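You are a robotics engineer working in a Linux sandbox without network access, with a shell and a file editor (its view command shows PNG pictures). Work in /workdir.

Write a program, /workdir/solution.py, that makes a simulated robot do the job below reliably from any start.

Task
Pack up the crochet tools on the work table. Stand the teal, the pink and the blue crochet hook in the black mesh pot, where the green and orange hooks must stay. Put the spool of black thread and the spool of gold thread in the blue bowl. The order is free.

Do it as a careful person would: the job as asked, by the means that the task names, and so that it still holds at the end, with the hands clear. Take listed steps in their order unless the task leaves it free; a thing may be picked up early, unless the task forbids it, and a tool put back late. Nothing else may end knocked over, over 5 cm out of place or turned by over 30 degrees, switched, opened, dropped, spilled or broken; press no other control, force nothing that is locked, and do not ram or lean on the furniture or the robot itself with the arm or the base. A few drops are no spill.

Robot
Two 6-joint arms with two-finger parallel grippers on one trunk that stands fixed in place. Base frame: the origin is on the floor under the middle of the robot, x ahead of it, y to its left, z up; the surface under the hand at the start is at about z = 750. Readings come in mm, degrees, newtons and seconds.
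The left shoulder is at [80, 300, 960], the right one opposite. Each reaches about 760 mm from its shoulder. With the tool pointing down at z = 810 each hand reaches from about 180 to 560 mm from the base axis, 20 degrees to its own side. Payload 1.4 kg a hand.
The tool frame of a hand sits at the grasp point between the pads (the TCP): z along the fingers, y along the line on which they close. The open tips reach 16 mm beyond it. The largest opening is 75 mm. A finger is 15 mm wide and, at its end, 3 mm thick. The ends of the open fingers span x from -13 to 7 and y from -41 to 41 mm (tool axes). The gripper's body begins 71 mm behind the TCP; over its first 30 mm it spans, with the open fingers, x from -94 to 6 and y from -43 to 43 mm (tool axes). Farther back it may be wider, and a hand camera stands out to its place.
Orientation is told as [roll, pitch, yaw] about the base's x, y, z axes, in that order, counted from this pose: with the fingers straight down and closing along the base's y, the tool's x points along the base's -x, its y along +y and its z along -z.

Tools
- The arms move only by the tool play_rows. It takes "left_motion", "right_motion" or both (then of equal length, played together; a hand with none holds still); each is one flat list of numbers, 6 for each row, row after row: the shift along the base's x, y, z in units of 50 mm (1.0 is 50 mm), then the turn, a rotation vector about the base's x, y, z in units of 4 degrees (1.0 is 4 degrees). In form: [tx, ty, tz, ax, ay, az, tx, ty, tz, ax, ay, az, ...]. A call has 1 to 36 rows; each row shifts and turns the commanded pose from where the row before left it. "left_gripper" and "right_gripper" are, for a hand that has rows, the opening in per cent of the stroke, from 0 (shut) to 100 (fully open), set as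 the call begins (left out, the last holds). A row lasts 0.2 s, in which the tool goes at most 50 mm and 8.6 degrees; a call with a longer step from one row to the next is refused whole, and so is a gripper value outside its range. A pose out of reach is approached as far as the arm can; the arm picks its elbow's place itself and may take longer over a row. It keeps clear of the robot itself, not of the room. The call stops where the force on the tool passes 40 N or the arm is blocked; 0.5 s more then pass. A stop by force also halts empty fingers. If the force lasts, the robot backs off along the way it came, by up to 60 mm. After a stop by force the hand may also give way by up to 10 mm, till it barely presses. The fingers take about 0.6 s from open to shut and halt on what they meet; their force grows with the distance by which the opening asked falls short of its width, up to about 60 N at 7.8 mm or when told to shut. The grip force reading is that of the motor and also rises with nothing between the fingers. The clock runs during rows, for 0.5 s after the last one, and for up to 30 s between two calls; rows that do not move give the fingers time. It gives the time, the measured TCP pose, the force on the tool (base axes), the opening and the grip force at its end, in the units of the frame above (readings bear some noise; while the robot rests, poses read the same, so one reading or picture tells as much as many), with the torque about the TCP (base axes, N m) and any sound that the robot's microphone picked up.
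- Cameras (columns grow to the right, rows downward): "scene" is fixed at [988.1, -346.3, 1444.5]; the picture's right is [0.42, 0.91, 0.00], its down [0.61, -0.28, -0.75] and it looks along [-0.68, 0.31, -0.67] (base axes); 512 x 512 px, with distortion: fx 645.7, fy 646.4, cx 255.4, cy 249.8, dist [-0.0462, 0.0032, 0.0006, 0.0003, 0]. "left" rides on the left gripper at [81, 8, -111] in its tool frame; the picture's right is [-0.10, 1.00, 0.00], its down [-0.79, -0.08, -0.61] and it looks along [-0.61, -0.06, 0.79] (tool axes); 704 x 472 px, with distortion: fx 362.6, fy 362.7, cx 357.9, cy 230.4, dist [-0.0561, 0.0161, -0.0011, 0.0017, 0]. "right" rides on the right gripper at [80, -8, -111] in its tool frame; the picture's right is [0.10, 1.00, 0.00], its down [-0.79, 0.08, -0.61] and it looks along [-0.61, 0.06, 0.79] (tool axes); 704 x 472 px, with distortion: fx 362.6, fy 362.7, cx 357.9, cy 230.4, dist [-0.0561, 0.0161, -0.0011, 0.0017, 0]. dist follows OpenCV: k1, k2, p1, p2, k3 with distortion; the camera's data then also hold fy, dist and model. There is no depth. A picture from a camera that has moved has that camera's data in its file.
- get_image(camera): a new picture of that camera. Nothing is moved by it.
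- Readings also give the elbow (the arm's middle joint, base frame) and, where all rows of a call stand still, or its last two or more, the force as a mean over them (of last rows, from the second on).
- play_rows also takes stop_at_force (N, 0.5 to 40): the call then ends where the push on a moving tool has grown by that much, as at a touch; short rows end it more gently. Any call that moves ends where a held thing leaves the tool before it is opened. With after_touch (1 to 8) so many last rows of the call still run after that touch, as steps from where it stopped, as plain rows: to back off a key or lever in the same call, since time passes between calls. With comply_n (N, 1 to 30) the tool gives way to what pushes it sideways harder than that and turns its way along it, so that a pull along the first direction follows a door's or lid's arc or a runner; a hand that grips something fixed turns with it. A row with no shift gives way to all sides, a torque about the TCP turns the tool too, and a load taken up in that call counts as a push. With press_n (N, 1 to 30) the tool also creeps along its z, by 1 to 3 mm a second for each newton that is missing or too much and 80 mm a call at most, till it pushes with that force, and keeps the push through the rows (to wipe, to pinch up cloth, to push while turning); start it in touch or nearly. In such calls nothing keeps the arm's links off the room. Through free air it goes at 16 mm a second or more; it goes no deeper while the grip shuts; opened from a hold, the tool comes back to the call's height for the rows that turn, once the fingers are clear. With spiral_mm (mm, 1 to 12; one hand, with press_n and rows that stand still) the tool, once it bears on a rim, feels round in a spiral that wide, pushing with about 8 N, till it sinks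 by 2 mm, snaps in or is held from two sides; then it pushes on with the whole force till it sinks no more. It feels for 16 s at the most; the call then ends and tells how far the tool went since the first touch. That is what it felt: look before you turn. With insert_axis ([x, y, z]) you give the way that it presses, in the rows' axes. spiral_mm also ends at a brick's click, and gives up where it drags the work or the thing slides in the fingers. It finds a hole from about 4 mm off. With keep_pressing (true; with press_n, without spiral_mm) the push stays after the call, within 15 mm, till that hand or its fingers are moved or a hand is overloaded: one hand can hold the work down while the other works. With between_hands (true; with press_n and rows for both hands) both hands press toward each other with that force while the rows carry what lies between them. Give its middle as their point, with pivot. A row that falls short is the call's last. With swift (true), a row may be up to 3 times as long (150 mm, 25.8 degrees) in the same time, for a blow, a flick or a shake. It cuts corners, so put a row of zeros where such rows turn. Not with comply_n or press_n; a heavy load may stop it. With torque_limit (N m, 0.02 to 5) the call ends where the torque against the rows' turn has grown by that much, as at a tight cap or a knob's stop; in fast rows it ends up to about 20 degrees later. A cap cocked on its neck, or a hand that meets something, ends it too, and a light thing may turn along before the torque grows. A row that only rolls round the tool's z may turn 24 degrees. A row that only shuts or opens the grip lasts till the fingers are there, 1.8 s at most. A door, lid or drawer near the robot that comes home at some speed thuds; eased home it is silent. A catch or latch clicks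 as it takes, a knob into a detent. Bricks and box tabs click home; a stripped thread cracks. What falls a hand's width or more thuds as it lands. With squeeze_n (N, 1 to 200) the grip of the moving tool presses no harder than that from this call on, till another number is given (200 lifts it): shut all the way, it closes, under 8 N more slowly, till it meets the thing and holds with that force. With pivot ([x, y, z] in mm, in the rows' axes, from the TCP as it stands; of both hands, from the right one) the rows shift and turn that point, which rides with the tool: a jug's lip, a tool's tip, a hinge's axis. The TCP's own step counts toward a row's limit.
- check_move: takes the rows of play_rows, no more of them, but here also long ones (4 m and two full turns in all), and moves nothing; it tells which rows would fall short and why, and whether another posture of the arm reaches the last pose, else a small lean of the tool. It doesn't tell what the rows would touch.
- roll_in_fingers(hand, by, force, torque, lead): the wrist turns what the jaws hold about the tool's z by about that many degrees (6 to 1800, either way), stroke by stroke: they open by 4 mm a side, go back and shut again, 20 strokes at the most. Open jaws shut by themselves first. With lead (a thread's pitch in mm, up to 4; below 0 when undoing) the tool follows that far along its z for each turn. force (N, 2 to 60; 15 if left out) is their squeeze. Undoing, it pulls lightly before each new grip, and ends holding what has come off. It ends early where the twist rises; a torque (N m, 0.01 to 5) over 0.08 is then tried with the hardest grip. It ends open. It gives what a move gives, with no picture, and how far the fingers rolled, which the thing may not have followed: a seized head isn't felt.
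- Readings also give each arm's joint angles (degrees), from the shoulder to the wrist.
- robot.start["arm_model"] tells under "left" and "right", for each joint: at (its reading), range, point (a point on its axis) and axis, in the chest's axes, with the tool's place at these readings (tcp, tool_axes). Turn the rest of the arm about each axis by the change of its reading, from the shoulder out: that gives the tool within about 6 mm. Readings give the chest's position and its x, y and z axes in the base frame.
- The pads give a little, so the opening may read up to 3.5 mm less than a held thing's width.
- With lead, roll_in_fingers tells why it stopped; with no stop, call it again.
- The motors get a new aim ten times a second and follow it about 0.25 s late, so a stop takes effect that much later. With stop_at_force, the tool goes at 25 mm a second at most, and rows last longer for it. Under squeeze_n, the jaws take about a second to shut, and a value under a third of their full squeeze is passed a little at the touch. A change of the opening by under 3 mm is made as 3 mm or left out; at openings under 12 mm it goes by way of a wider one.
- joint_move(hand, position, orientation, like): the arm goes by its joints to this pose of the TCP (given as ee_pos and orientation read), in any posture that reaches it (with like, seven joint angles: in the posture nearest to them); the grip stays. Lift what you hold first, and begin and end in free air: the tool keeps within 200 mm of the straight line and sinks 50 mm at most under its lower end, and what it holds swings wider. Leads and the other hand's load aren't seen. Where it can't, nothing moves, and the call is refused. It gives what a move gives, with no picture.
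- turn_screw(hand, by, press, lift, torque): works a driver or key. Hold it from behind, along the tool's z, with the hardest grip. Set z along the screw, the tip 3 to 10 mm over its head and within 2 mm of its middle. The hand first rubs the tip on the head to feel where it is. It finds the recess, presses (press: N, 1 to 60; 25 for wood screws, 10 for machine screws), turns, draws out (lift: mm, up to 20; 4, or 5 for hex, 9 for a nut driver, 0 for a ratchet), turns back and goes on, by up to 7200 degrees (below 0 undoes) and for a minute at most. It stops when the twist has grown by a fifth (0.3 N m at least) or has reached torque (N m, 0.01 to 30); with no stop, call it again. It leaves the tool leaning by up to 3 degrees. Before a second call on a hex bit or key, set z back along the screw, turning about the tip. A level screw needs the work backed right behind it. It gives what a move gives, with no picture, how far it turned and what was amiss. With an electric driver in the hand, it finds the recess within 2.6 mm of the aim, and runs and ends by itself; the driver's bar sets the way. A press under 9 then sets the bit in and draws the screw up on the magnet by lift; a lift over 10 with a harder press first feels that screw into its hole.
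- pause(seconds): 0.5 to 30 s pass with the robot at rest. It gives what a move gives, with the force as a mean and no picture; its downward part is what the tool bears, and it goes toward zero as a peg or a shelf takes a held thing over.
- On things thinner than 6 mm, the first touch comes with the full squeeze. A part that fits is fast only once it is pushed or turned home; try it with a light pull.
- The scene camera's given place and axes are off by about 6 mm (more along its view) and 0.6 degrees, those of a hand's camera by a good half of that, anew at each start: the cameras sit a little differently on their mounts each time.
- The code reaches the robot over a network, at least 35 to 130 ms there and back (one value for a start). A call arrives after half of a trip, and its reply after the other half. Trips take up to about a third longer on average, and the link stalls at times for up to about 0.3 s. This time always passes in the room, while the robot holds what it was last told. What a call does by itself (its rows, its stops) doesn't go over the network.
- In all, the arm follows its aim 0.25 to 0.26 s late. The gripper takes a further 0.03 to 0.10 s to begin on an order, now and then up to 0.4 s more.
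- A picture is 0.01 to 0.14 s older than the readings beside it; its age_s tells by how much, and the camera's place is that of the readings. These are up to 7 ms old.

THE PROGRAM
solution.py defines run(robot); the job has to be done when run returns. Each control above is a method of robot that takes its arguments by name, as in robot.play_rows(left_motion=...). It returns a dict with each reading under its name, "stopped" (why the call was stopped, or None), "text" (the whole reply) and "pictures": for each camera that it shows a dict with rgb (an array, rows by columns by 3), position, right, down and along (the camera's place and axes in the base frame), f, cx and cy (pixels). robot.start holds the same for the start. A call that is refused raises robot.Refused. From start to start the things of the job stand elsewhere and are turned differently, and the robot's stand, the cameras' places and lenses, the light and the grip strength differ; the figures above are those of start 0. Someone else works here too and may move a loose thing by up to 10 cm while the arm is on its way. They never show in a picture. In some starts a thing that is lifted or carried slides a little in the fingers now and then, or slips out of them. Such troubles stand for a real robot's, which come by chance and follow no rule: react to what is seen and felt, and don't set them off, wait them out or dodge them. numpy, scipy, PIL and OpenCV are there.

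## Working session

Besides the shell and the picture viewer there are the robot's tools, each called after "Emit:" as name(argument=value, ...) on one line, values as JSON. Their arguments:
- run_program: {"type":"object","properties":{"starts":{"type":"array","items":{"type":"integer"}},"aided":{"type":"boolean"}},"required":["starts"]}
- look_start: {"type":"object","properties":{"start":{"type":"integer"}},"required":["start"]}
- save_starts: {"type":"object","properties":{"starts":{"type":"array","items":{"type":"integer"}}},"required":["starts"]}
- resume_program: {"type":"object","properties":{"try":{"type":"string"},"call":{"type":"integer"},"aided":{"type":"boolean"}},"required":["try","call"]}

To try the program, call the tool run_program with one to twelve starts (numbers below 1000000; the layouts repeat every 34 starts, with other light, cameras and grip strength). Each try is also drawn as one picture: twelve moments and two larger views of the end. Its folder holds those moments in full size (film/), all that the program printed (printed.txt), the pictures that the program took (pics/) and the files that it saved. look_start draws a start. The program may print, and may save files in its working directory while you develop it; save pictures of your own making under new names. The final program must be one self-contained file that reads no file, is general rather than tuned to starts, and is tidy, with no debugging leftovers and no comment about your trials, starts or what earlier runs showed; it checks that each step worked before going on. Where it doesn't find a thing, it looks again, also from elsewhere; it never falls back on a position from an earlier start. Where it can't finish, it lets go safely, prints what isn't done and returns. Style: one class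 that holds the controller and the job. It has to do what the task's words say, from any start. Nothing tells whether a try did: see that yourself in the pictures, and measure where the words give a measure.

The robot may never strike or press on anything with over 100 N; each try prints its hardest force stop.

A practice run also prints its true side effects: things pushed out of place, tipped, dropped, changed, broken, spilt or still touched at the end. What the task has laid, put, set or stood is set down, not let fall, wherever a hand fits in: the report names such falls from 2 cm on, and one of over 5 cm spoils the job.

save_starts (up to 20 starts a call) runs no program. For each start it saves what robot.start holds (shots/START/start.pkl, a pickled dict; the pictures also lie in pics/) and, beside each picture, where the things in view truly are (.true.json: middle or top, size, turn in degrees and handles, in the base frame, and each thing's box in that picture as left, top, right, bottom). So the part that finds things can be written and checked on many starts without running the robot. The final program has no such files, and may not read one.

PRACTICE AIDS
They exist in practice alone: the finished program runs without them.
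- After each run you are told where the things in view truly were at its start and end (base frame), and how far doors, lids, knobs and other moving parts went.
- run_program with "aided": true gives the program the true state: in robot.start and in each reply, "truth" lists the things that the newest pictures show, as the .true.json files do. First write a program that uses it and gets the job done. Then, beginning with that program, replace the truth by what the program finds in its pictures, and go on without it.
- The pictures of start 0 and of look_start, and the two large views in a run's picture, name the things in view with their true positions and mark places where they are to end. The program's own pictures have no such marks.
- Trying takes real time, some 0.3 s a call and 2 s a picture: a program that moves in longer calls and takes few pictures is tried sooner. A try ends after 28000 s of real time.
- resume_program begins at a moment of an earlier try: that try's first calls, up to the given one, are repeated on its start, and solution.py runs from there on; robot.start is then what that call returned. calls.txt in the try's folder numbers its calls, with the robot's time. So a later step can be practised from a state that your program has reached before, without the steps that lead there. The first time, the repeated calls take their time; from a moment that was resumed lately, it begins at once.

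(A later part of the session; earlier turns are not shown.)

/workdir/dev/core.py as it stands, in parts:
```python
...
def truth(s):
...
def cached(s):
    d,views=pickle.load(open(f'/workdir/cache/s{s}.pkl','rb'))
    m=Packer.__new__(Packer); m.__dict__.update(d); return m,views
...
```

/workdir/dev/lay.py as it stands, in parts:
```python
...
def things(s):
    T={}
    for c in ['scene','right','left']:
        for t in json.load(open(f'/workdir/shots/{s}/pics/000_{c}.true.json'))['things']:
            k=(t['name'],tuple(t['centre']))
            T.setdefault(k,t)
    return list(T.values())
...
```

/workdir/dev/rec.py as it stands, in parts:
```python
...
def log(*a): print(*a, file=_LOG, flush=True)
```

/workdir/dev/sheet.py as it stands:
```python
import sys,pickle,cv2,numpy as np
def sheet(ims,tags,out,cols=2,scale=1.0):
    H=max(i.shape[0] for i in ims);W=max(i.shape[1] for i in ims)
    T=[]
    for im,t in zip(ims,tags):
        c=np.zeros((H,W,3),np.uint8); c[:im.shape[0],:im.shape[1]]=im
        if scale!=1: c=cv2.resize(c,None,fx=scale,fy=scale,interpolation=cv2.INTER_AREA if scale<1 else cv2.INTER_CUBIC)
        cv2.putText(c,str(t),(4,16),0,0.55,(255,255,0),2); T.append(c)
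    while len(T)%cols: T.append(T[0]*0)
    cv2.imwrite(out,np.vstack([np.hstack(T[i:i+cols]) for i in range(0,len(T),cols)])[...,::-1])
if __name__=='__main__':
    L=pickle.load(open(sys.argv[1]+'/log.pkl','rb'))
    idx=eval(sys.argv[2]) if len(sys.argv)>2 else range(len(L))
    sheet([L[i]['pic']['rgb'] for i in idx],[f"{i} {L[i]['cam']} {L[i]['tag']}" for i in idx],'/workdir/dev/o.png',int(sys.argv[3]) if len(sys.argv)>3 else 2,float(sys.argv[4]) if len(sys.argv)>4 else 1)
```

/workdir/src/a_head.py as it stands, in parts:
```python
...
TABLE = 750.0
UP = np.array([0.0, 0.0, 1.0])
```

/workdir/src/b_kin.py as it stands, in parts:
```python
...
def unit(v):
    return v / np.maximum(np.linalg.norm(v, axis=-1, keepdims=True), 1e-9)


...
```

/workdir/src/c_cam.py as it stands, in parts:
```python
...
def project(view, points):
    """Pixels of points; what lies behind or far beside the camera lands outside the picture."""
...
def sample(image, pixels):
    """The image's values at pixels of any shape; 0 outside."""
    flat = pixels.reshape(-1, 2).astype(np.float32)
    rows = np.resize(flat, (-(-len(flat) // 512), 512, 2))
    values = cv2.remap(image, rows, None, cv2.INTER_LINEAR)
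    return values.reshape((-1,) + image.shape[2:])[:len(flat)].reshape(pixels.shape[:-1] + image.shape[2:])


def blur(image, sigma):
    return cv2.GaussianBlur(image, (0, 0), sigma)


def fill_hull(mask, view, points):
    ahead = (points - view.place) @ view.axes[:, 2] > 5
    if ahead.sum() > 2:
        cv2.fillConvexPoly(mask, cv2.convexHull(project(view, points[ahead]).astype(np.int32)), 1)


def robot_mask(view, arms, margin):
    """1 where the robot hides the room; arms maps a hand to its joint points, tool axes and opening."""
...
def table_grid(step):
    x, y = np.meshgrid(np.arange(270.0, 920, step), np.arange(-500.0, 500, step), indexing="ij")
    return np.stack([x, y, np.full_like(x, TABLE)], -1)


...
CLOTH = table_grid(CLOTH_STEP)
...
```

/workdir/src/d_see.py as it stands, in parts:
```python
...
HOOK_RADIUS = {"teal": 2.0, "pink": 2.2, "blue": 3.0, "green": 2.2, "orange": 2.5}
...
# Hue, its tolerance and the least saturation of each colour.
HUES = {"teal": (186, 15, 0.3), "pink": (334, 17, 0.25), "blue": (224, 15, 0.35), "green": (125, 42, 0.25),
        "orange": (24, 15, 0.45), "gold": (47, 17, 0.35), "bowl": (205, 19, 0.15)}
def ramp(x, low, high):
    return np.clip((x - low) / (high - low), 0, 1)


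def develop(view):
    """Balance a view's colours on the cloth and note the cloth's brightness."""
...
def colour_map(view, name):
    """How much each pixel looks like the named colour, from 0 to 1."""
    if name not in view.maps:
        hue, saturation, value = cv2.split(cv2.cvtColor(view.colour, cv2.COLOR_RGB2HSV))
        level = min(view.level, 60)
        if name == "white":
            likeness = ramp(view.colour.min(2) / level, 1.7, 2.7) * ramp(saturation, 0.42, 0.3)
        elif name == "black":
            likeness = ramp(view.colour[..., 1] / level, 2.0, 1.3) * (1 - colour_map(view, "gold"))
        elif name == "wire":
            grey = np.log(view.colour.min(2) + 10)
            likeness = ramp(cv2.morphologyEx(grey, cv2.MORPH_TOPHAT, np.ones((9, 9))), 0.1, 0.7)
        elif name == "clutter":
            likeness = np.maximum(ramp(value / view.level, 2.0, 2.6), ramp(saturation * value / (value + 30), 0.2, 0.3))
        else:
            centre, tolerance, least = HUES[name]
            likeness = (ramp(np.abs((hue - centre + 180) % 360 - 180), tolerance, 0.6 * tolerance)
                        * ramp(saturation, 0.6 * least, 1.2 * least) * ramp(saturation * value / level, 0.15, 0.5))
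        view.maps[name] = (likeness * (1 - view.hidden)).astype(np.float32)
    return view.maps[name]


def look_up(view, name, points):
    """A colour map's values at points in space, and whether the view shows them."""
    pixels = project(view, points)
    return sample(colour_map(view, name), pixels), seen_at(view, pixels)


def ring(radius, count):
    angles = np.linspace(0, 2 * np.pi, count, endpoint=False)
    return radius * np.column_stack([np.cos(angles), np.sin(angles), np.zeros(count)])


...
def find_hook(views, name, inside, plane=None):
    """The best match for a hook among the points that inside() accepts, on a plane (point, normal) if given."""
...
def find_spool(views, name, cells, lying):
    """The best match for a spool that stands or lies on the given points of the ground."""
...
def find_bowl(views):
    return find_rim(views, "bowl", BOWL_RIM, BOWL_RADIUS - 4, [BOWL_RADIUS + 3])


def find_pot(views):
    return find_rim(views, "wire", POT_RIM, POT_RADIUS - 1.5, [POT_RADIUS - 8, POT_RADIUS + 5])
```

```bash
cd /workdir && python dev/see1.py "[7,12,15,16,20,25,31]" | sed 's/ lat.*mid//; s/ [0-9.]*s$//' | tr '\n' ' ' | sed 's/== /\n/g; s/  */ /g'
```

```text
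start 7 teal 0.88 1.00 [ 2.8 -4.7 0. ] pink 0.94 1.00 [ 3.6 -3.3 0.2] blue 0.86 1.00 [ 2.9 -5.5 0. ] bowl 0.63 [ 2.3 -5.8] pot 0.39 [ 2.2 -3.1] green 0.19 1.00 [ 2.3 -2.9 0.6] orange 0.87 1.00 [ 2.8 -4.3 0.2] black 0.59 [ 2.1 -5.6 0. ] gold 0.79 [ 3.2 -5.3 -0. ] 
start 12 teal 0.84 1.00 [ 3.2 -0.7 0. ] pink 0.79 1.00 [ 3.2 -1.3 0.2] blue 0.85 1.00 [ 3. -1.8 0. ] bowl 0.52 [ 1.5 -3.2] pot 0.46 [ 2.9 -0.6] green 0.40 1.00 [ 2.2 -0.5 0.6] orange 0.89 1.00 [ 2.9 -2.4 -1.1] black 0.75 [ 3.1 -2.6 0. ] gold 0.46 [ 3.4 -1.7 -0. ] 
start 15 teal 0.90 1.00 [0.1 1.7 0. ] pink 0.72 1.00 [0.9 0.8 0.2] blue 0.84 1.00 [0.5 2.6 0. ] bowl 0.50 [-1.7 0.3] pot 0.37 [0.1 5.2] green 0.36 1.00 [-0.1 4.1 0.5] orange 0.87 1.00 [ 0.8 2.7 -0.5] black 0.60 [ 0.6 2. -0. ] gold 0.59 [ 1.2 2.2 -0. ] 
start 16 teal 0.89 1.00 [-3.8 2. 0. ] pink 0.62 1.00 [-3.5 -0.7 0.2] blue 0.86 1.00 [-4.3 1.8 0. ] bowl 0.51 [-4.7 0.2] pot 0.38 [-1.7 3.7] green 0.38 1.00 [-2.3 3.5 1.1] orange 0.85 1.00 [-1.7 1.5 -0.4] black 0.78 [-3.4 1.9 0. ] gold 0.84 [-4.4 1.7 0. ] 
start 20 teal 0.88 1.00 [-0.4 -5.7 0. ] pink 0.86 1.00 [ 0.6 -4.2 0.2] blue 0.91 1.00 [-0.4 -5.9 0. ] bowl 0.56 [-1.1 -5.1] pot 0.37 [-0.5 -1.5] green 0.29 1.00 [-0.6 -2.2 -0.1] orange 0.85 1.00 [ 0. -4.5 -1.5] black 0.66 [-0.7 -5.8 0. ] gold 0.58 [-1.1 -5.1 -0. ] 
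start 25 teal 0.89 1.00 [ 1.1 -2.2 0. ] pink 0.65 1.00 [ 1.2 -3. 0.2] blue 0.82 1.00 [ 1. -1.4 0. ] bowl 0.55 [-0.7 -2.9] pot 0.41 [-0.7 -0.7] green 0.39 1.00 [-1.1 -0.2 1.5] orange 0.86 1.00 [-0.3 -2.9 -1.5] black 0.75 [ 0.3 -3.6 -0. ] gold 0.66 [ 1.3 -2.7 0. ] 
start 31 teal 0.90 1.00 [2.1 2.8 0. ] pink 0.80 1.00 [2.9 2.8 0.2] blue 0.84 1.00 [3. 2.8 0. ] bowl 0.57 [3.2 2.6] pot 0.40 [4.6 5.4] green 0.39 1.00 [3.6 5.1 0.5] orange 0.90 1.00 [ 4.6 3.7 -0.8] black 0.73 [2.3 4.2 0. ] gold 0.35 [2.3 5. 0. ] 
```

```bash
cd /workdir && cat > dev/v1.py <<'EOF'
from core import *
from sheet import sheet
ims=[];tags=[]
for s in [4,16]:
    m,views=cached(s); T=truth(s)
    for v in views: develop(v)
    for i in [0,8,10]:
        v=views[i]; c=project(v,np.array(T['pot']['centre'])+[0,0,20]).astype(int); r=70 if i==0 else 100
        def crop(im):
            im=cv2.copyMakeBorder(im,200,200,200,200,0); return cv2.resize(im[c[1]+200-r:c[1]+200+r,c[0]+200-r:c[0]+200+r],(330,330),interpolation=cv2.INTER_CUBIC)
        ims+=[crop(np.clip(v.colour*1.6,0,255).astype(np.uint8)),crop((np.dstack([colour_map(v,n) for n in('orange','green','wire')])*255).astype(np.uint8))]; tags+=[f'{s} {i}','']
sheet(ims,tags,'dev/o.png',4)
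EOF
python dev/v1.py
```

```text
(no output)
```

View /workdir/dev/o.png

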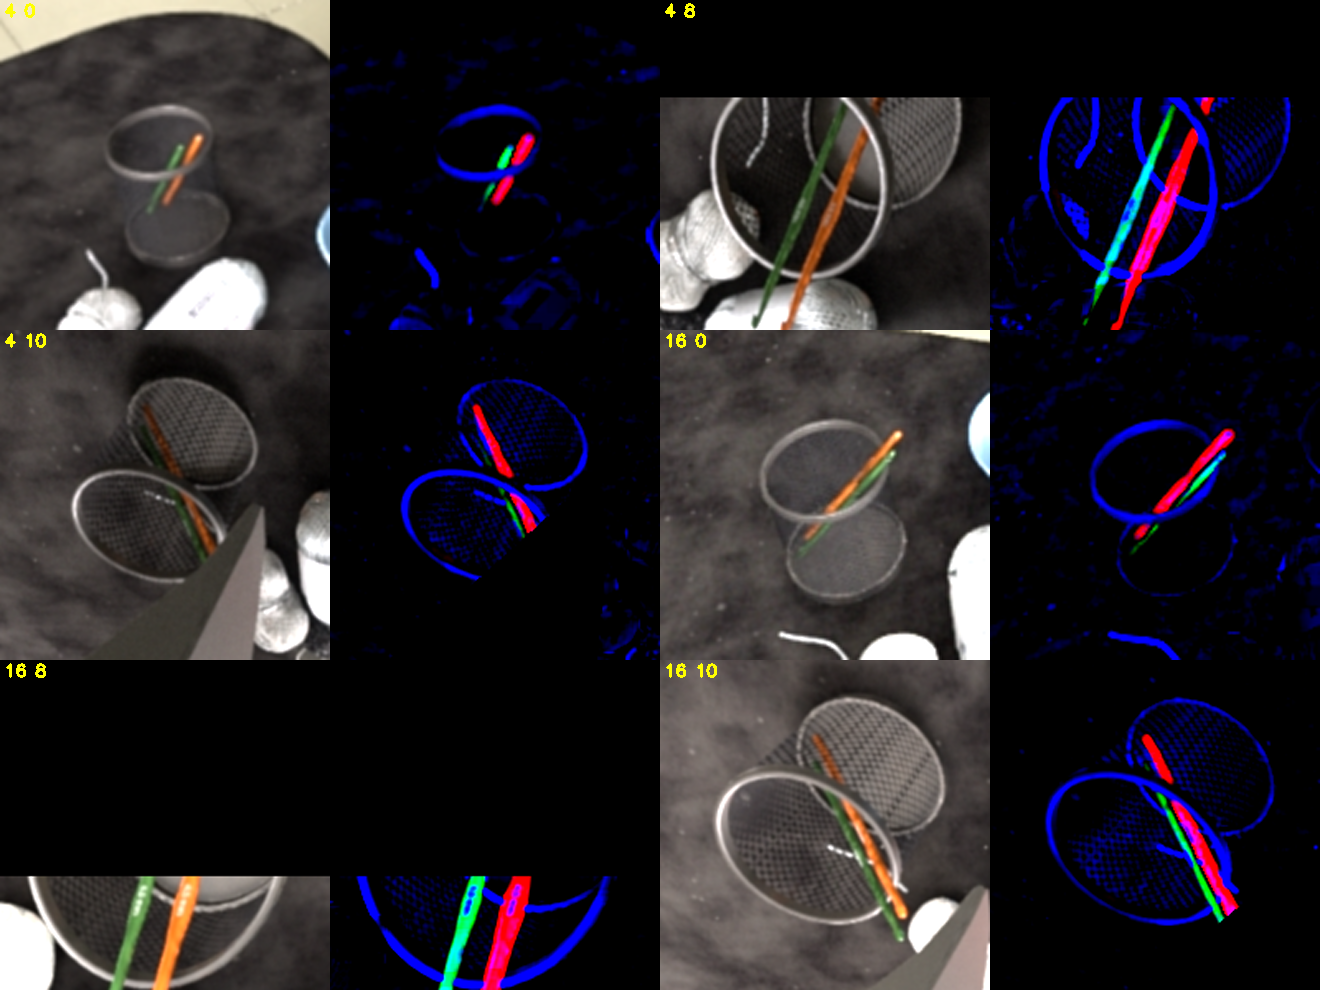

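```bash
cd /workdir && python - <<'EOF'
s=open('src/d_see.py').read()
s=s.replace('"green": (125, 42, 0.25)','"green": (120, 45, 0.16)').replace("ramp(saturation * value / level, 0.15, 0.5))","ramp(saturation * value / level, 0.5 * least, 1.5 * least))")
s+='''def mean_colour(views, name, points):
    values, seen = np.sum([look_up(view, name, points) for view in views], 0)
    return values / np.maximum(seen, 1), seen


GROUND_STEP = 3.0
GROUND = table_grid(GROUND_STEP)


def measure_ground(views, shapes):
    """Heights of the clutter on the ground grid and the table's outline; shapes are point sets to leave out.

    The room is swept from above: a cell is filled where the views that reach it agree on its colour.
    """
    flat, seen = mean_colour(views, "clutter", CLOTH + UP)
    bare = cv2.morphologyEx(((flat < 0.3) & (seen > 1))[::2, ::2].astype(np.uint8), cv2.MORPH_OPEN, np.ones((9, 9)))
    table = cv2.fillConvexPoly(np.zeros_like(bare), cv2.convexHull(cv2.findNonZero(bare)), 1)
    inner = ndimage.binary_erosion(table, iterations=3)
    covered = inner & (ndimage.maximum_filter(flat, 2)[::2, ::2] > 0.55)
    columns = inner & ndimage.binary_dilation(ndimage.binary_opening(covered), iterations=5)
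    cells, tops = GROUND[columns], np.zeros(columns.sum())
    taken = [view.hidden.copy() for view in views]
    for view, mask in zip(views, taken):
        for points in shapes:
            fill_hull(mask, view, points)
    for height in np.arange(140.0, 4, -3):
        pixels = [project(view, cells + UP * height) for view in views]
        free = np.array([sample(1 - mask, p) > 0 for mask, p in zip(taken, pixels)])
        clutter = np.array([sample(colour_map(view, "clutter"), p) for view, p in zip(views, pixels)])
        colours = np.array([sample(view.colour, p) for view, p in zip(views, pixels)]) + 15
        share = free / np.maximum(free.sum(0), 1)
        tints = colours / colours.sum(2, keepdims=True)
        spread = (share * np.linalg.norm(tints - (share[..., None] * tints).sum(0), axis=2) ** 2).sum(0) ** 0.5
        filled = (free.sum(0) >= 4) & ((share * clutter).sum(0) > 0.88) & (spread < 0.07)
        tops[filled] = np.maximum(tops[filled], height)
        for mask, p, reached in zip(taken, pixels, free):
            u, v = p[filled & reached].round().astype(int).T
            mask[v.clip(0, len(mask) - 1), u.clip(0, mask.shape[1] - 1)] = 1
    heights = np.zeros(table.shape)
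    heights[columns] = tops
    return np.maximum(ndimage.median_filter(heights, 3), 3.0 * covered), table > 0


'''
open('src/d_see.py','w').write(s)
EOF
cat > dev/v2.py <<'EOF'
from core import *
from sheet import sheet
from see1 import inside
import time
ims=[];tags=[]
ball=unit(np.array(np.meshgrid(*[[-1.0,0,1]]*3)).reshape(3,-1).T)
for s in eval(sys.argv[1]):
    m,views=cached(s); T=truth(s)
    for v in views: develop(v)
    shapes=[]
    for n in ['teal','pink','blue']:
        h=find_hook(views,n,inside,(UP*(TABLE+HOOK_RADIUS[n]),UP)); shapes.append((h.ends[:,None]+6*ball).reshape(-1,3))
    for n in ['black','gold']:
        h=find_spool(views,n,GROUND.reshape(-1,3),False); shapes.append((h.ends[:,None]+ring(12,12)).reshape(-1,3))
    b=find_bowl(views); shapes.append(np.vstack([b.centre+ring(57,24),b.centre-UP*46+ring(35,24)]))
    t=time.time(); H,table=measure_ground(views,shapes); print(s,time.time()-t)
    im=cv2.applyColorMap(np.clip(H*2.5,0,255).astype(np.uint8),cv2.COLORMAP_TURBO)[...,::-1].copy(); im[~table]=0; im[(H>0)&(H<4)]=(120,120,120)
    im=cv2.resize(im,None,fx=2,fy=2,interpolation=cv2.INTER_NEAREST)
    from lay import things
    for t in things(s):
        if 'top_z' in t and t['top_z']>760:
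            i,j=((np.array(t['centre'][:2])-GROUND[0,0,:2])/3).astype(int); print('  ',t['name'],t['top_z']-750,H[i-5:i+6,j-5:j+6].max(),end='')
    print()
    ims.append(im); tags.append(s)
sheet(ims,tags,'dev/o.png',2)
EOF
python dev/v2.py "[0,4,7,8,12,31]"
```

```text
0 1.6238775253295898
   banded yarn skein 51.0 68.0   part-used yarn skein 40.0 41.0   yarn skein 45.0 59.0   yarn tangle 24.0 0.0
4 1.3949744701385498
   banded yarn skein 51.0 71.0   part-used yarn skein 40.0 53.0   yarn skein 45.0 65.0   yarn tangle 24.0 3.0
7 1.2473375797271729
   banded yarn skein 51.0 65.0   yarn skein 45.0 62.0   part-used yarn skein 40.0 44.0
8 1.3662991523742676
   banded yarn skein 51.0 71.0   part-used yarn skein 40.0 53.0   yarn skein 45.0 59.0   yarn tangle 24.0 3.0
12 1.1975364685058594
   banded yarn skein 51.0 68.0   part-used yarn skein 40.0 50.0   yarn skein 45.0 56.0
31 1.2596290111541748
   yarn skein 45.0 59.0   banded yarn skein 51.0 71.0
```

View /workdir/dev/o.png

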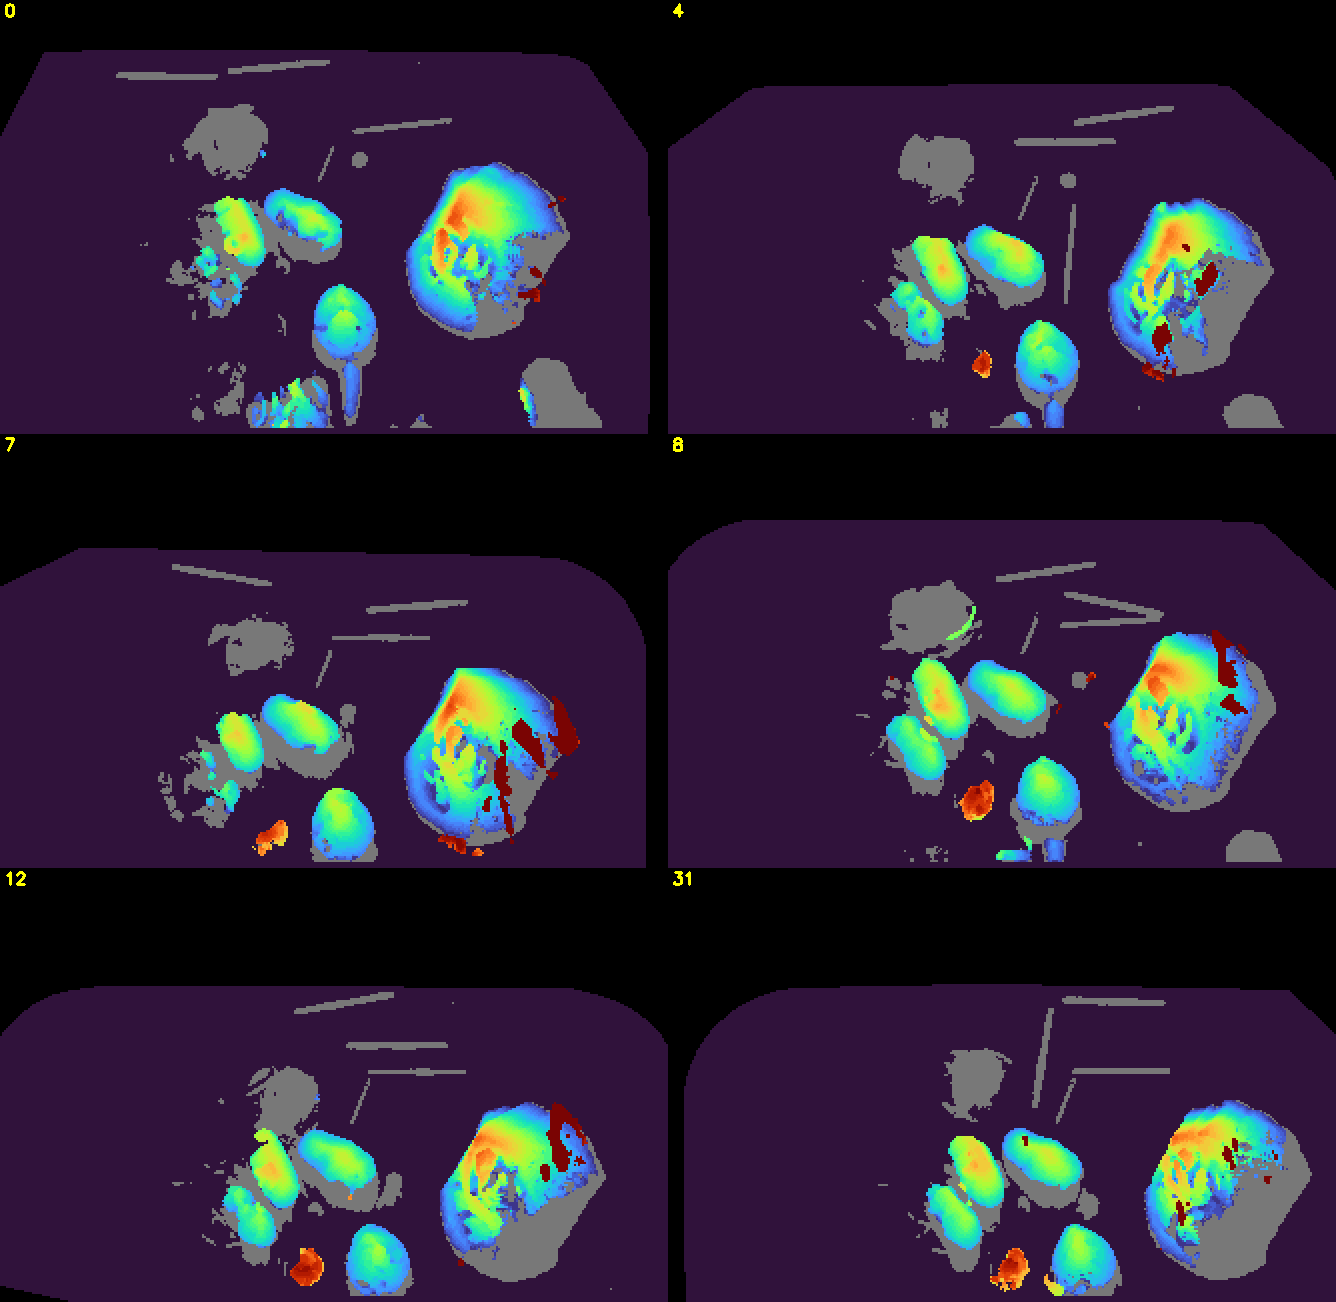

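```bash
cd /workdir && cat > dev/v3.py <<'EOF'
from core import *
from sheet import sheet
from see1 import inside
import time
def sweep(views,step=2.0,fine=0.6,broad=3.0,win=3.0):
    G=table_grid(step)[int(60/step):]
    zs=np.arange(2.0,110,3); C=[]
    greys=[np.dstack([np.log(v.colour.max(2)+15),1-v.hidden,colour_map(v,'clutter')]).astype(np.float32) for v in views]
    K=[]
    for z in zs:
        S=0;E=0;W=0;W2=0;cl=0
        for v,g in zip(views,greys):
            P=G[::4,::4]
            px=project(v,G+UP*z).astype(np.float32)
            a=cv2.remap(g,px,None,cv2.INTER_LINEAR)
            ok=(a[...,1]>0.99).astype(np.float32)
            t=(blur(a[...,0]*ok,fine)/(blur(ok,fine)+1e-4)-blur(a[...,0]*ok,broad)/(blur(ok,broad)+1e-4))*ok
            t=t/np.sqrt(blur(t*t,win)+0.03**2)
            S=S+t;E=E+t*t;W=W+ok;cl=cl+a[...,2]*ok
        C.append(blur((S*S-E)/np.maximum(W*(W-1),6),win)); K.append(cl/np.maximum(W,1))
    return zs,np.array(C),np.array(K),G
if __name__=='__main__':
  ims=[];tags=[]
  for s in eval(sys.argv[1]):
    m,views=cached(s); T=truth(s)
    for v in views: develop(v)
    t=time.time(); zs,C,K,G=sweep(views); print(s,time.time()-t)
    pickle.dump((zs,C.astype(np.float16),K.astype(np.float16)),open(f'cache/sw{s}.pkl','wb'))
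    H=zs[C.argmax(0)]
    im=cv2.applyColorMap(np.clip(H*2.5,0,255).astype(np.uint8),cv2.COLORMAP_TURBO)[...,::-1].copy()
    ims+=[im,np.dstack([np.clip(C.max(0)*500,0,255).astype(np.uint8)]*3)]; tags+=[s,'']
  sheet(ims,tags,'dev/o.png',2,1.4)
EOF
python dev/v3.py "[4,7,12]"
```

```text
4 5.533608913421631
7 3.668302297592163
12 3.933046817779541
```

View /workdir/dev/o.png

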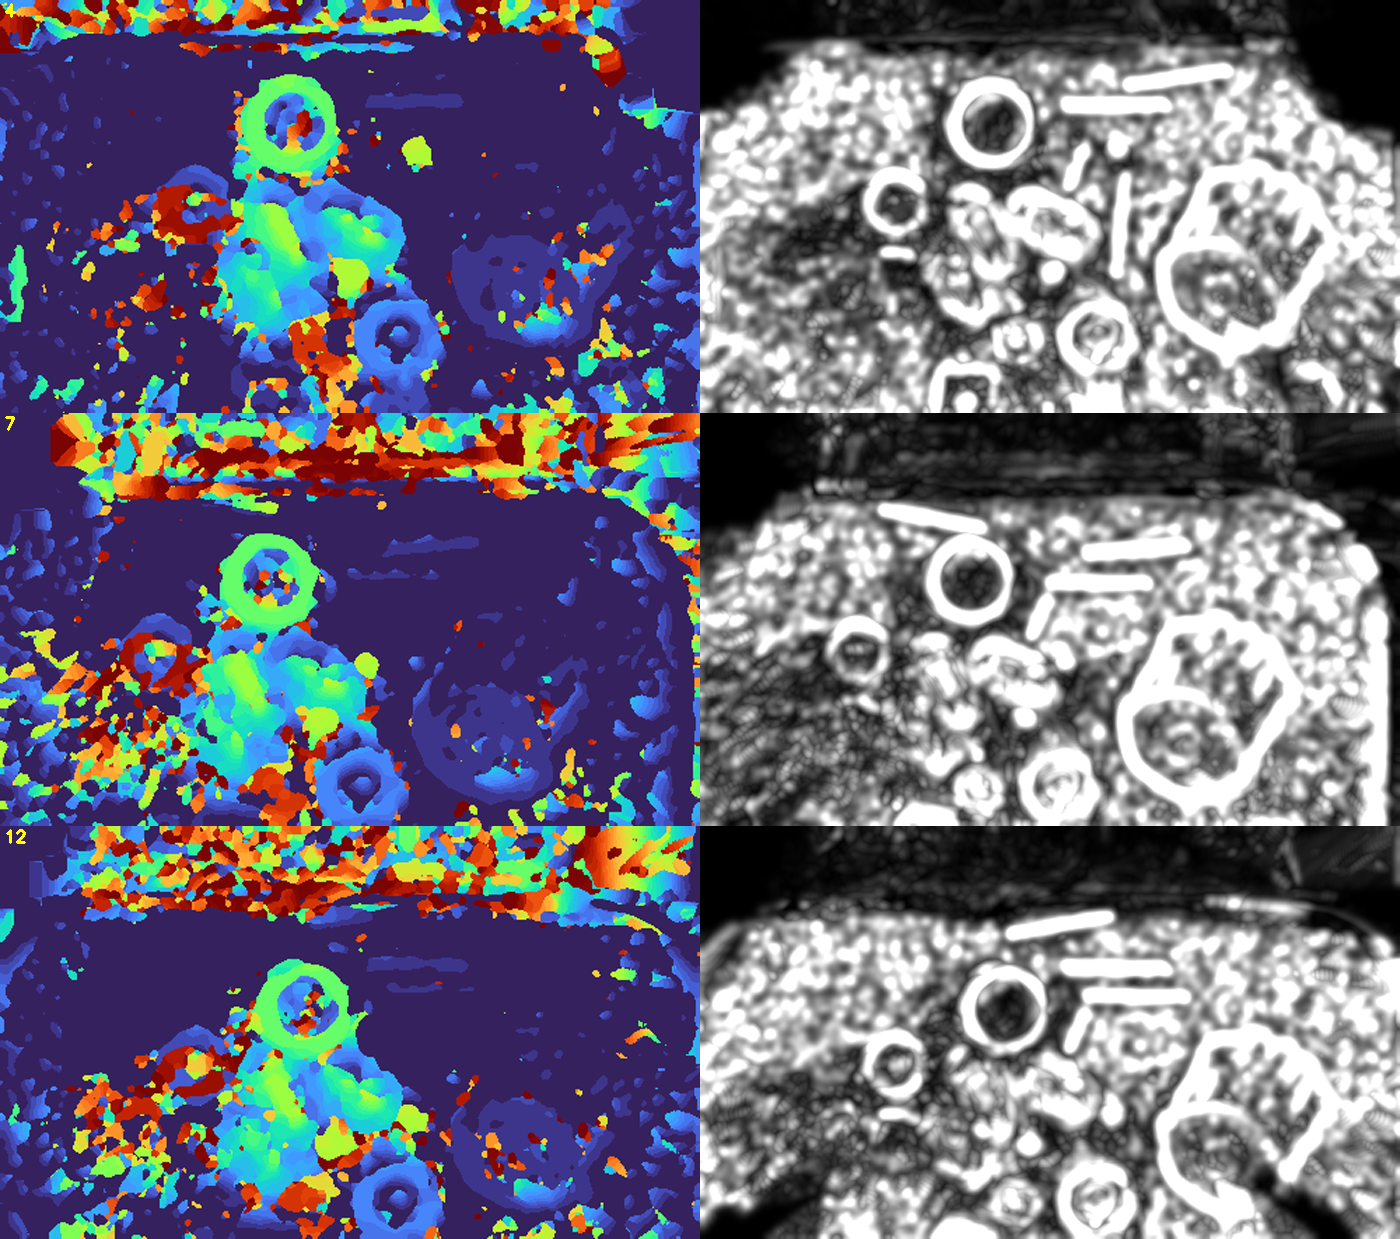

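```bash
cd /workdir && python - <<'EOF'
s=open('src/d_see.py').read()
a=s.index("GROUND_STEP = 3.0")
s=s[:a]+'''GROUND_STEP = 2.5
GROUND = table_grid(GROUND_STEP)


def measure_ground(views, shapes):
    """Heights of the clutter on the ground grid, and the table's outline; shapes are point sets to leave out.

    The room is swept level by level: a surface lies where the views agree on its texture.
    """
    layers = []
    for view in views:
        hidden = view.hidden.copy()
        for points in shapes:
            fill_hull(hidden, view, points)
        layers.append(np.dstack([blur(np.log(view.colour.max(2) + 15), 0.7), 1 - hidden, colour_map(view, "clutter")]))

    def level(height):
        total = energy = count = clutter = 0.0
        for view, layer in zip(views, layers):
            grey, seen, likeness = cv2.split(sample(layer, project(view, GROUND + UP * height)))
            seen = (seen > 0.99).astype(np.float32)
            texture = (grey - blur(grey * seen, 2.4) / (blur(seen, 2.4) + 1e-4)) * seen
            texture /= np.sqrt(blur(texture ** 2, 2.4) + 1e-3)
            total, energy, count, clutter = total + texture, energy + texture ** 2, count + seen, clutter + likeness * seen
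        return blur((total ** 2 - energy) / np.maximum(count * (count - 1), 12), 2.4), clutter / np.maximum(count, 1), count

    levels = np.arange(1.5, 125, 3)
    agreement, clutter, count = (np.array(part) for part in zip(*map(level, levels)))
    bare = cv2.morphologyEx(((clutter[0] < 0.3) & (count[0] > 1)).astype(np.uint8), cv2.MORPH_OPEN, np.ones((11, 11)))
    table = cv2.fillConvexPoly(np.zeros_like(bare), cv2.convexHull(cv2.findNonZero(bare)), 1) > 0
    scores = agreement * ramp(clutter, 0.2, 0.55)
    scores[0] = np.maximum(agreement[0], 0.13)
    heights = ndimage.median_filter(levels[scores.argmax(0)] - levels[0], 5)
    heights = np.where((heights > 0) | ((clutter[0] > 0.4) & (count[0] > 1)), heights + 3, 0)
    return heights * ndimage.binary_erosion(table, iterations=4), table


'''
open('src/d_see.py','w').write(s)
s=open('dev/v2.py').read().replace("/3).astype(int)","/2.5).astype(int)").replace("fx=2,fy=2","fx=1.7,fy=1.7")
open('dev/v2.py','w').write(s)
EOF
python dev/v2.py "[0,4,7,8,12,31]"
```

```text
0 3.0720181465148926
   banded yarn skein 51.0 69.0   part-used yarn skein 40.0 45.0   yarn skein 45.0 57.0   yarn tangle 24.0 0.0
4 2.931345224380493
   banded yarn skein 51.0 51.0   part-used yarn skein 40.0 42.0   yarn skein 45.0 51.0   yarn tangle 24.0 21.0
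7 2.8404572010040283
   banded yarn skein 51.0 51.0   yarn skein 45.0 54.0   part-used yarn skein 40.0 48.0
8 2.7117552757263184
   banded yarn skein 51.0 51.0   part-used yarn skein 40.0 42.0   yarn skein 45.0 60.0   yarn tangle 24.0 18.0
12 2.679685115814209
   banded yarn skein 51.0 51.0   part-used yarn skein 40.0 42.0   yarn skein 45.0 57.0
31 2.836503028869629
   yarn skein 45.0 60.0   banded yarn skein 51.0 51.0
```

View /workdir/dev/o.png

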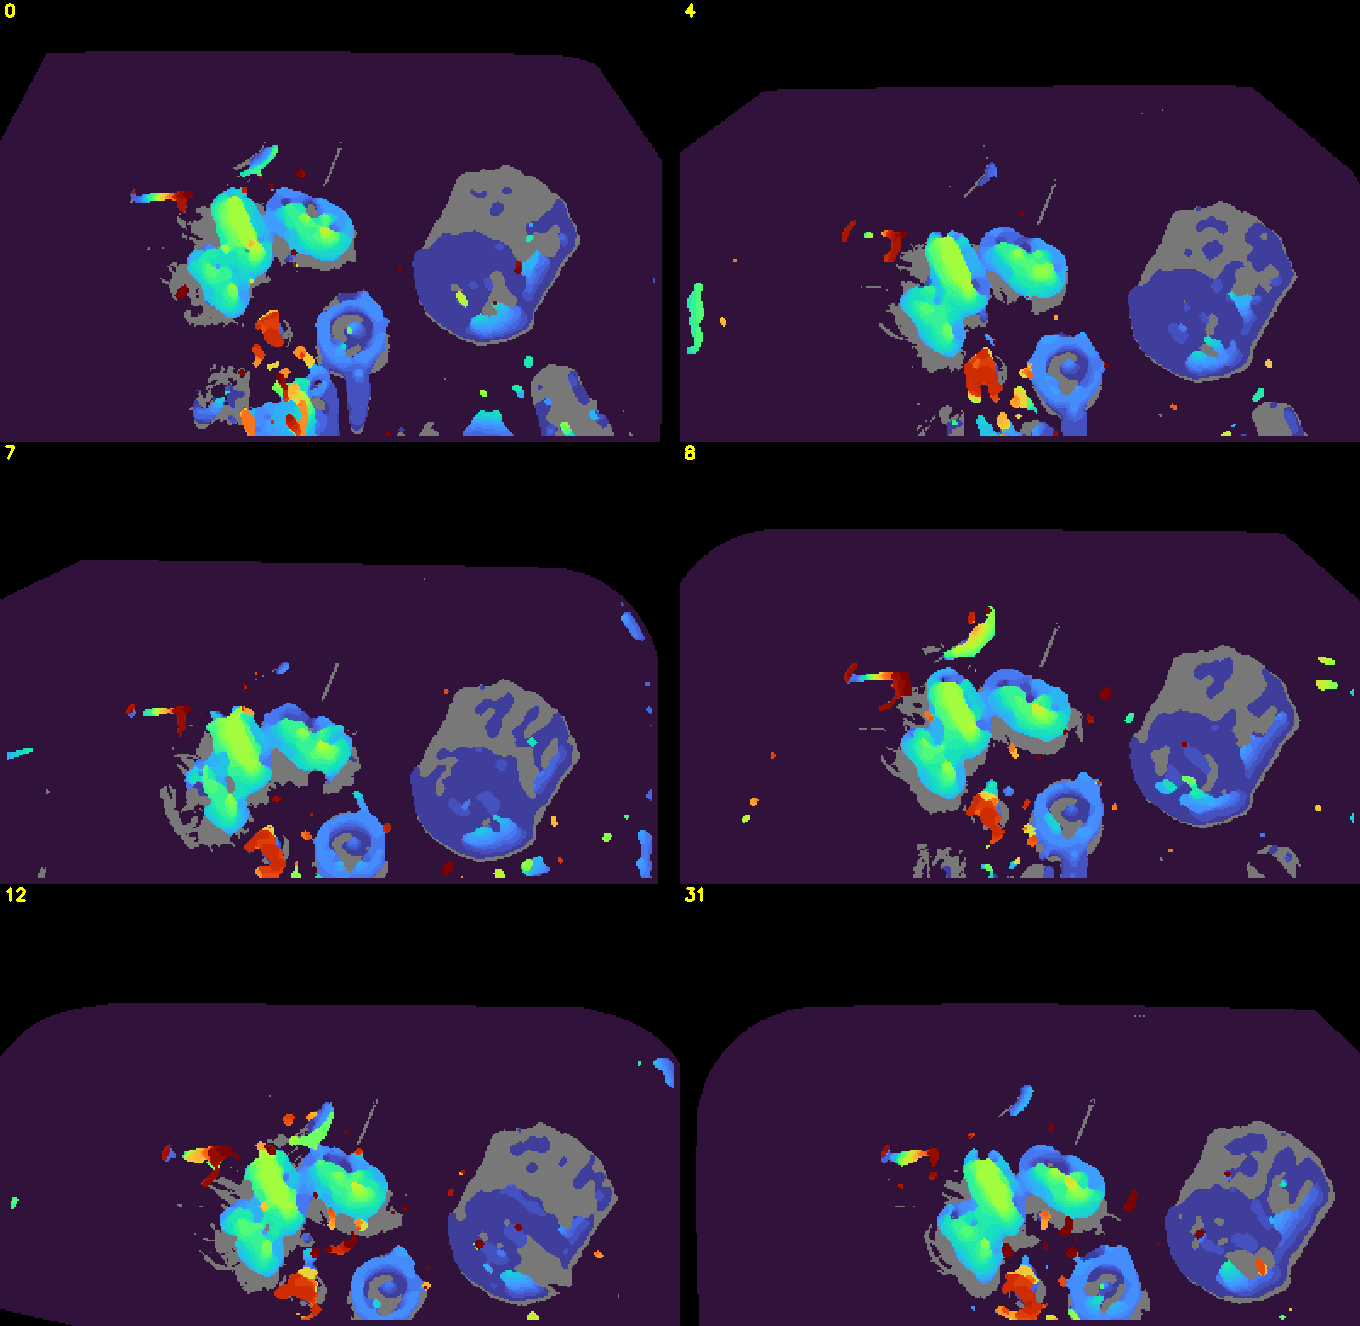

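```bash
cd /workdir && python - <<'EOF'
s=open('src/d_see.py').read()
s=s.replace("""    scores = agreement * ramp(clutter, 0.2, 0.55)
    scores[0] = np.maximum(agreement[0], 0.13)
    heights = ndimage.median_filter(levels[scores.argmax(0)] - levels[0], 5)
    heights = np.where((heights > 0) | ((clutter[0] > 0.4) & (count[0] > 1)), heights + 3, 0)
""","""    scores = agreement * ramp(clutter, 0.35, 0.75) * ramp(count, 2, 5)
    scores[0] = np.maximum(agreement[0], 0.1)
    heights = ndimage.grey_opening(ndimage.median_filter(levels[scores.argmax(0)] - levels[0], 5), 6)
    heights = np.maximum(heights + 1.5 * (heights > 0), 3.0 * ((clutter[0] > 0.4) & (count[0] > 1)))
""")
open('src/d_see.py','w').write(s)
s=open('dev/v2.py').read().replace("b.centre+ring(57,24),b.centre-UP*46+ring(35,24)]))","b.centre+ring(58,24),b.centre-UP*25+ring(54,24),b.centre-UP*46+ring(36,24)]))\n    p=find_pot(views); shapes.append(np.vstack([p.centre+ring(43,24),p.centre-UP*98+ring(42,24)]))")
open('dev/v2.py','w').write(s)
EOF
python dev/v2.py "[0,25,7,8,12,31]"
```

```text
0 2.8729662895202637
   banded yarn skein 51.0 49.5   part-used yarn skein 40.0 37.5   yarn skein 45.0 43.5   yarn tangle 24.0 0.0
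25 2.8499934673309326
   banded yarn skein 51.0 49.5   part-used yarn skein 40.0 40.5   yarn skein 45.0 46.5   yarn tangle 24.0 3.0
7 3.132713556289673
   banded yarn skein 51.0 49.5   yarn skein 45.0 43.5   part-used yarn skein 40.0 40.5
8 2.8226640224456787
   banded yarn skein 51.0 49.5   part-used yarn skein 40.0 40.5   yarn skein 45.0 43.5   yarn tangle 24.0 3.0
12 2.8197338581085205
   banded yarn skein 51.0 49.5   part-used yarn skein 40.0 37.5   yarn skein 45.0 46.5
31 3.0038352012634277
   yarn skein 45.0 43.5   banded yarn skein 51.0 49.5
```

View /workdir/dev/o.png

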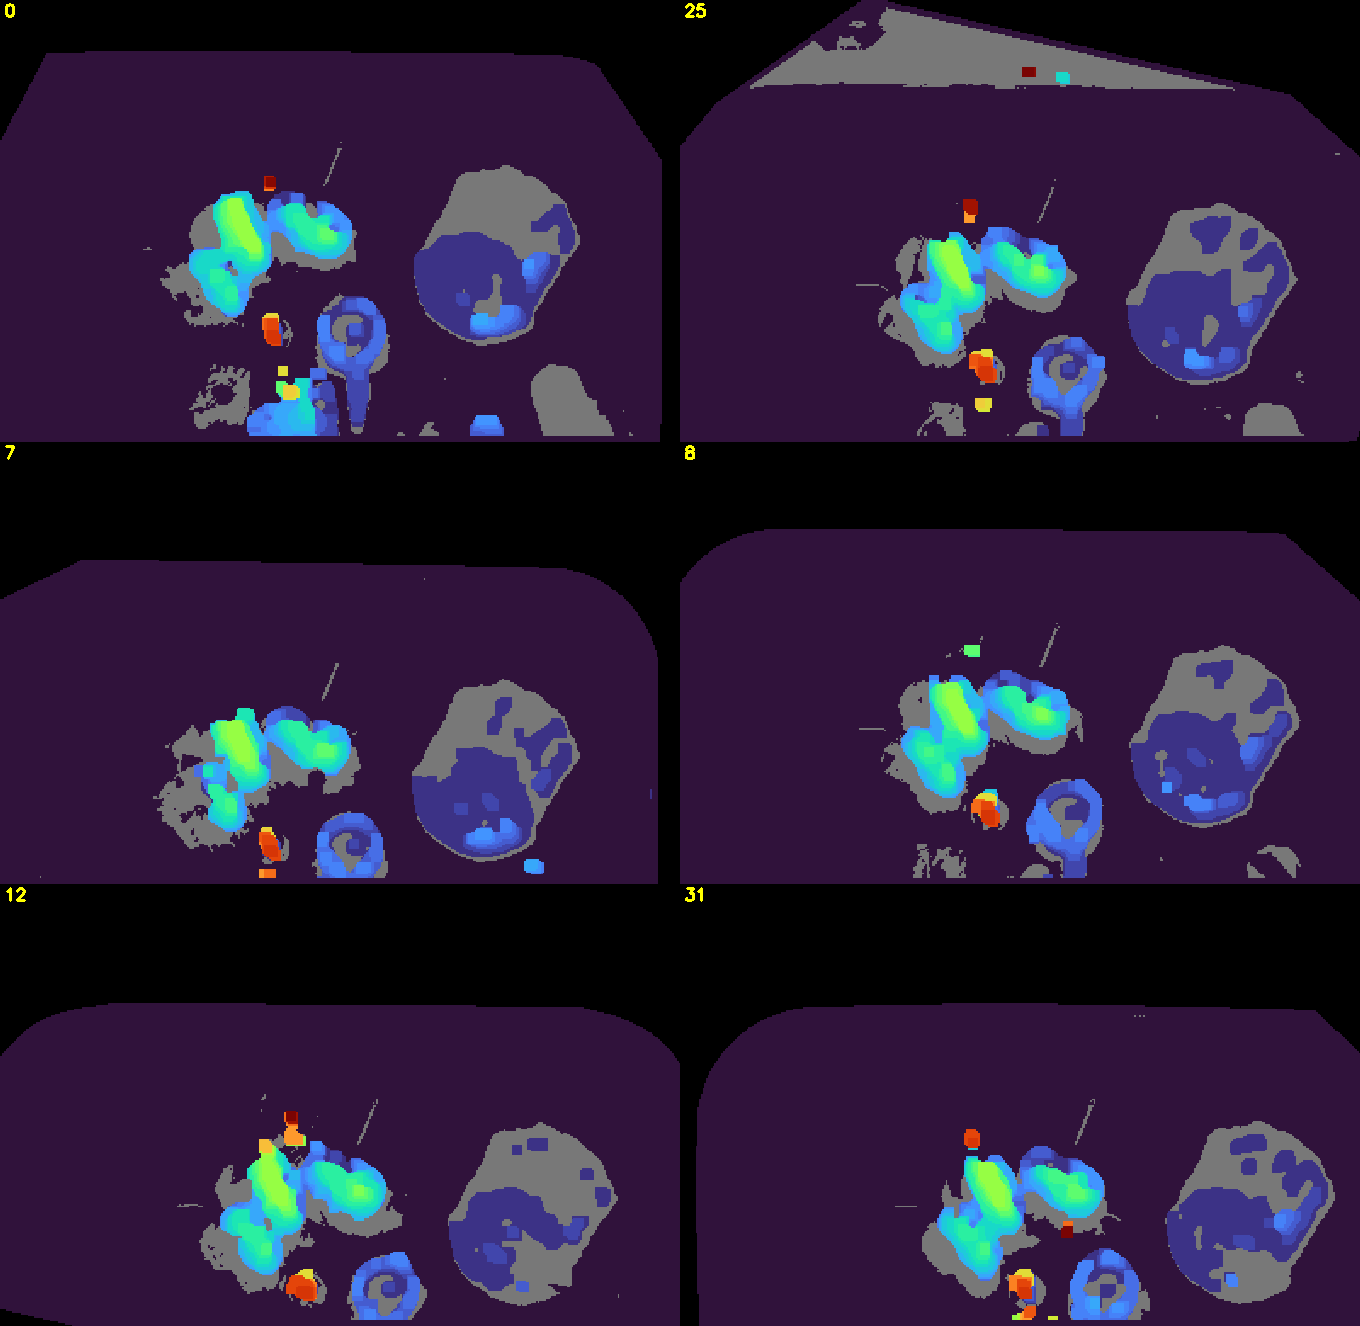

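```bash
cd /workdir && python - <<'EOF'
s=open('src/d_see.py').read()
a=s.index("    layers = []\n    for view in views:\n        hidden"); b=s.index("    levels = np.arange(1.5")
s=s[:a]+'''    layers = []
    for view in views:
        tops = np.zeros(view.hidden.shape, np.float32)
        for points in shapes:
            tops = np.maximum(tops, fill_hull(np.zeros_like(view.hidden), view, points) * np.float32(points[:, 2].max() - TABLE))
        tops[view.hidden > 0] = np.inf
        layers.append((np.dstack([blur(np.log(view.colour.max(2) + 15), 0.7), tops == 0, colour_map(view, "clutter")]), tops))

    def level(height):
        total = energy = count = clutter = empty = 0.0
        for view, (layer, tops) in zip(views, layers):
            pixels = project(view, GROUND + UP * height)
            grey, seen, likeness = cv2.split(sample(layer, pixels))
            seen = (seen > 0.99).astype(np.float32)
            texture = (grey - blur(grey * seen, 2.4) / (blur(seen, 2.4) + 1e-4)) * seen
            texture /= np.sqrt(blur(texture ** 2, 2.4) + 1e-3)
            total, energy, count, clutter = total + texture, energy + texture ** 2, count + seen, clutter + likeness * seen
            empty = empty + sample(((tops > 0) & (tops < height + 3)).astype(np.float32), pixels)
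        return blur((total ** 2 - energy) / np.maximum(count * (count - 1), 12), 2.4), clutter / np.maximum(count + empty, 1), count

'''+s[b:]
s=s.replace("""    table = cv2.fillConvexPoly(np.zeros_like(bare), cv2.convexHull(cv2.findNonZero(bare)), 1) > 0
""","""    parts = ndimage.label(bare)[0]
    cloth = (parts == 1 + np.bincount(parts.ravel())[1:].argmax()).astype(np.uint8)
    table = cv2.fillConvexPoly(np.zeros_like(cloth), cv2.convexHull(cv2.findNonZero(cloth)), 1) > 0
""")
open('src/d_see.py','w').write(s)
s=open('src/c_cam.py').read()
s=s.replace("""astype(np.int32)), 1)

""","""astype(np.int32)), 1)
    return mask

""",1)
open('src/c_cam.py','w').write(s)
EOF
python dev/v2.py "[0,25,16,20,12,31]"
```

```text
0 3.6985697746276855
   banded yarn skein 51.0 49.5   part-used yarn skein 40.0 37.5   yarn skein 45.0 43.5   yarn tangle 24.0 0.0
25 3.452296733856201
   banded yarn skein 51.0 49.5   part-used yarn skein 40.0 40.5   yarn skein 45.0 46.5   yarn tangle 24.0 3.0
16 3.0563831329345703
   banded yarn skein 51.0 49.5   part-used yarn skein 40.0 40.5   yarn skein 45.0 43.5   yarn tangle 24.0 0.0
20 3.347011089324951
   yarn skein 45.0 46.5   banded yarn skein 51.0 49.5
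12 3.2893800735473633
   banded yarn skein 51.0 49.5   part-used yarn skein 40.0 37.5   yarn skein 45.0 46.5
31 3.2492051124572754
   yarn skein 45.0 43.5   banded yarn skein 51.0 49.5
```

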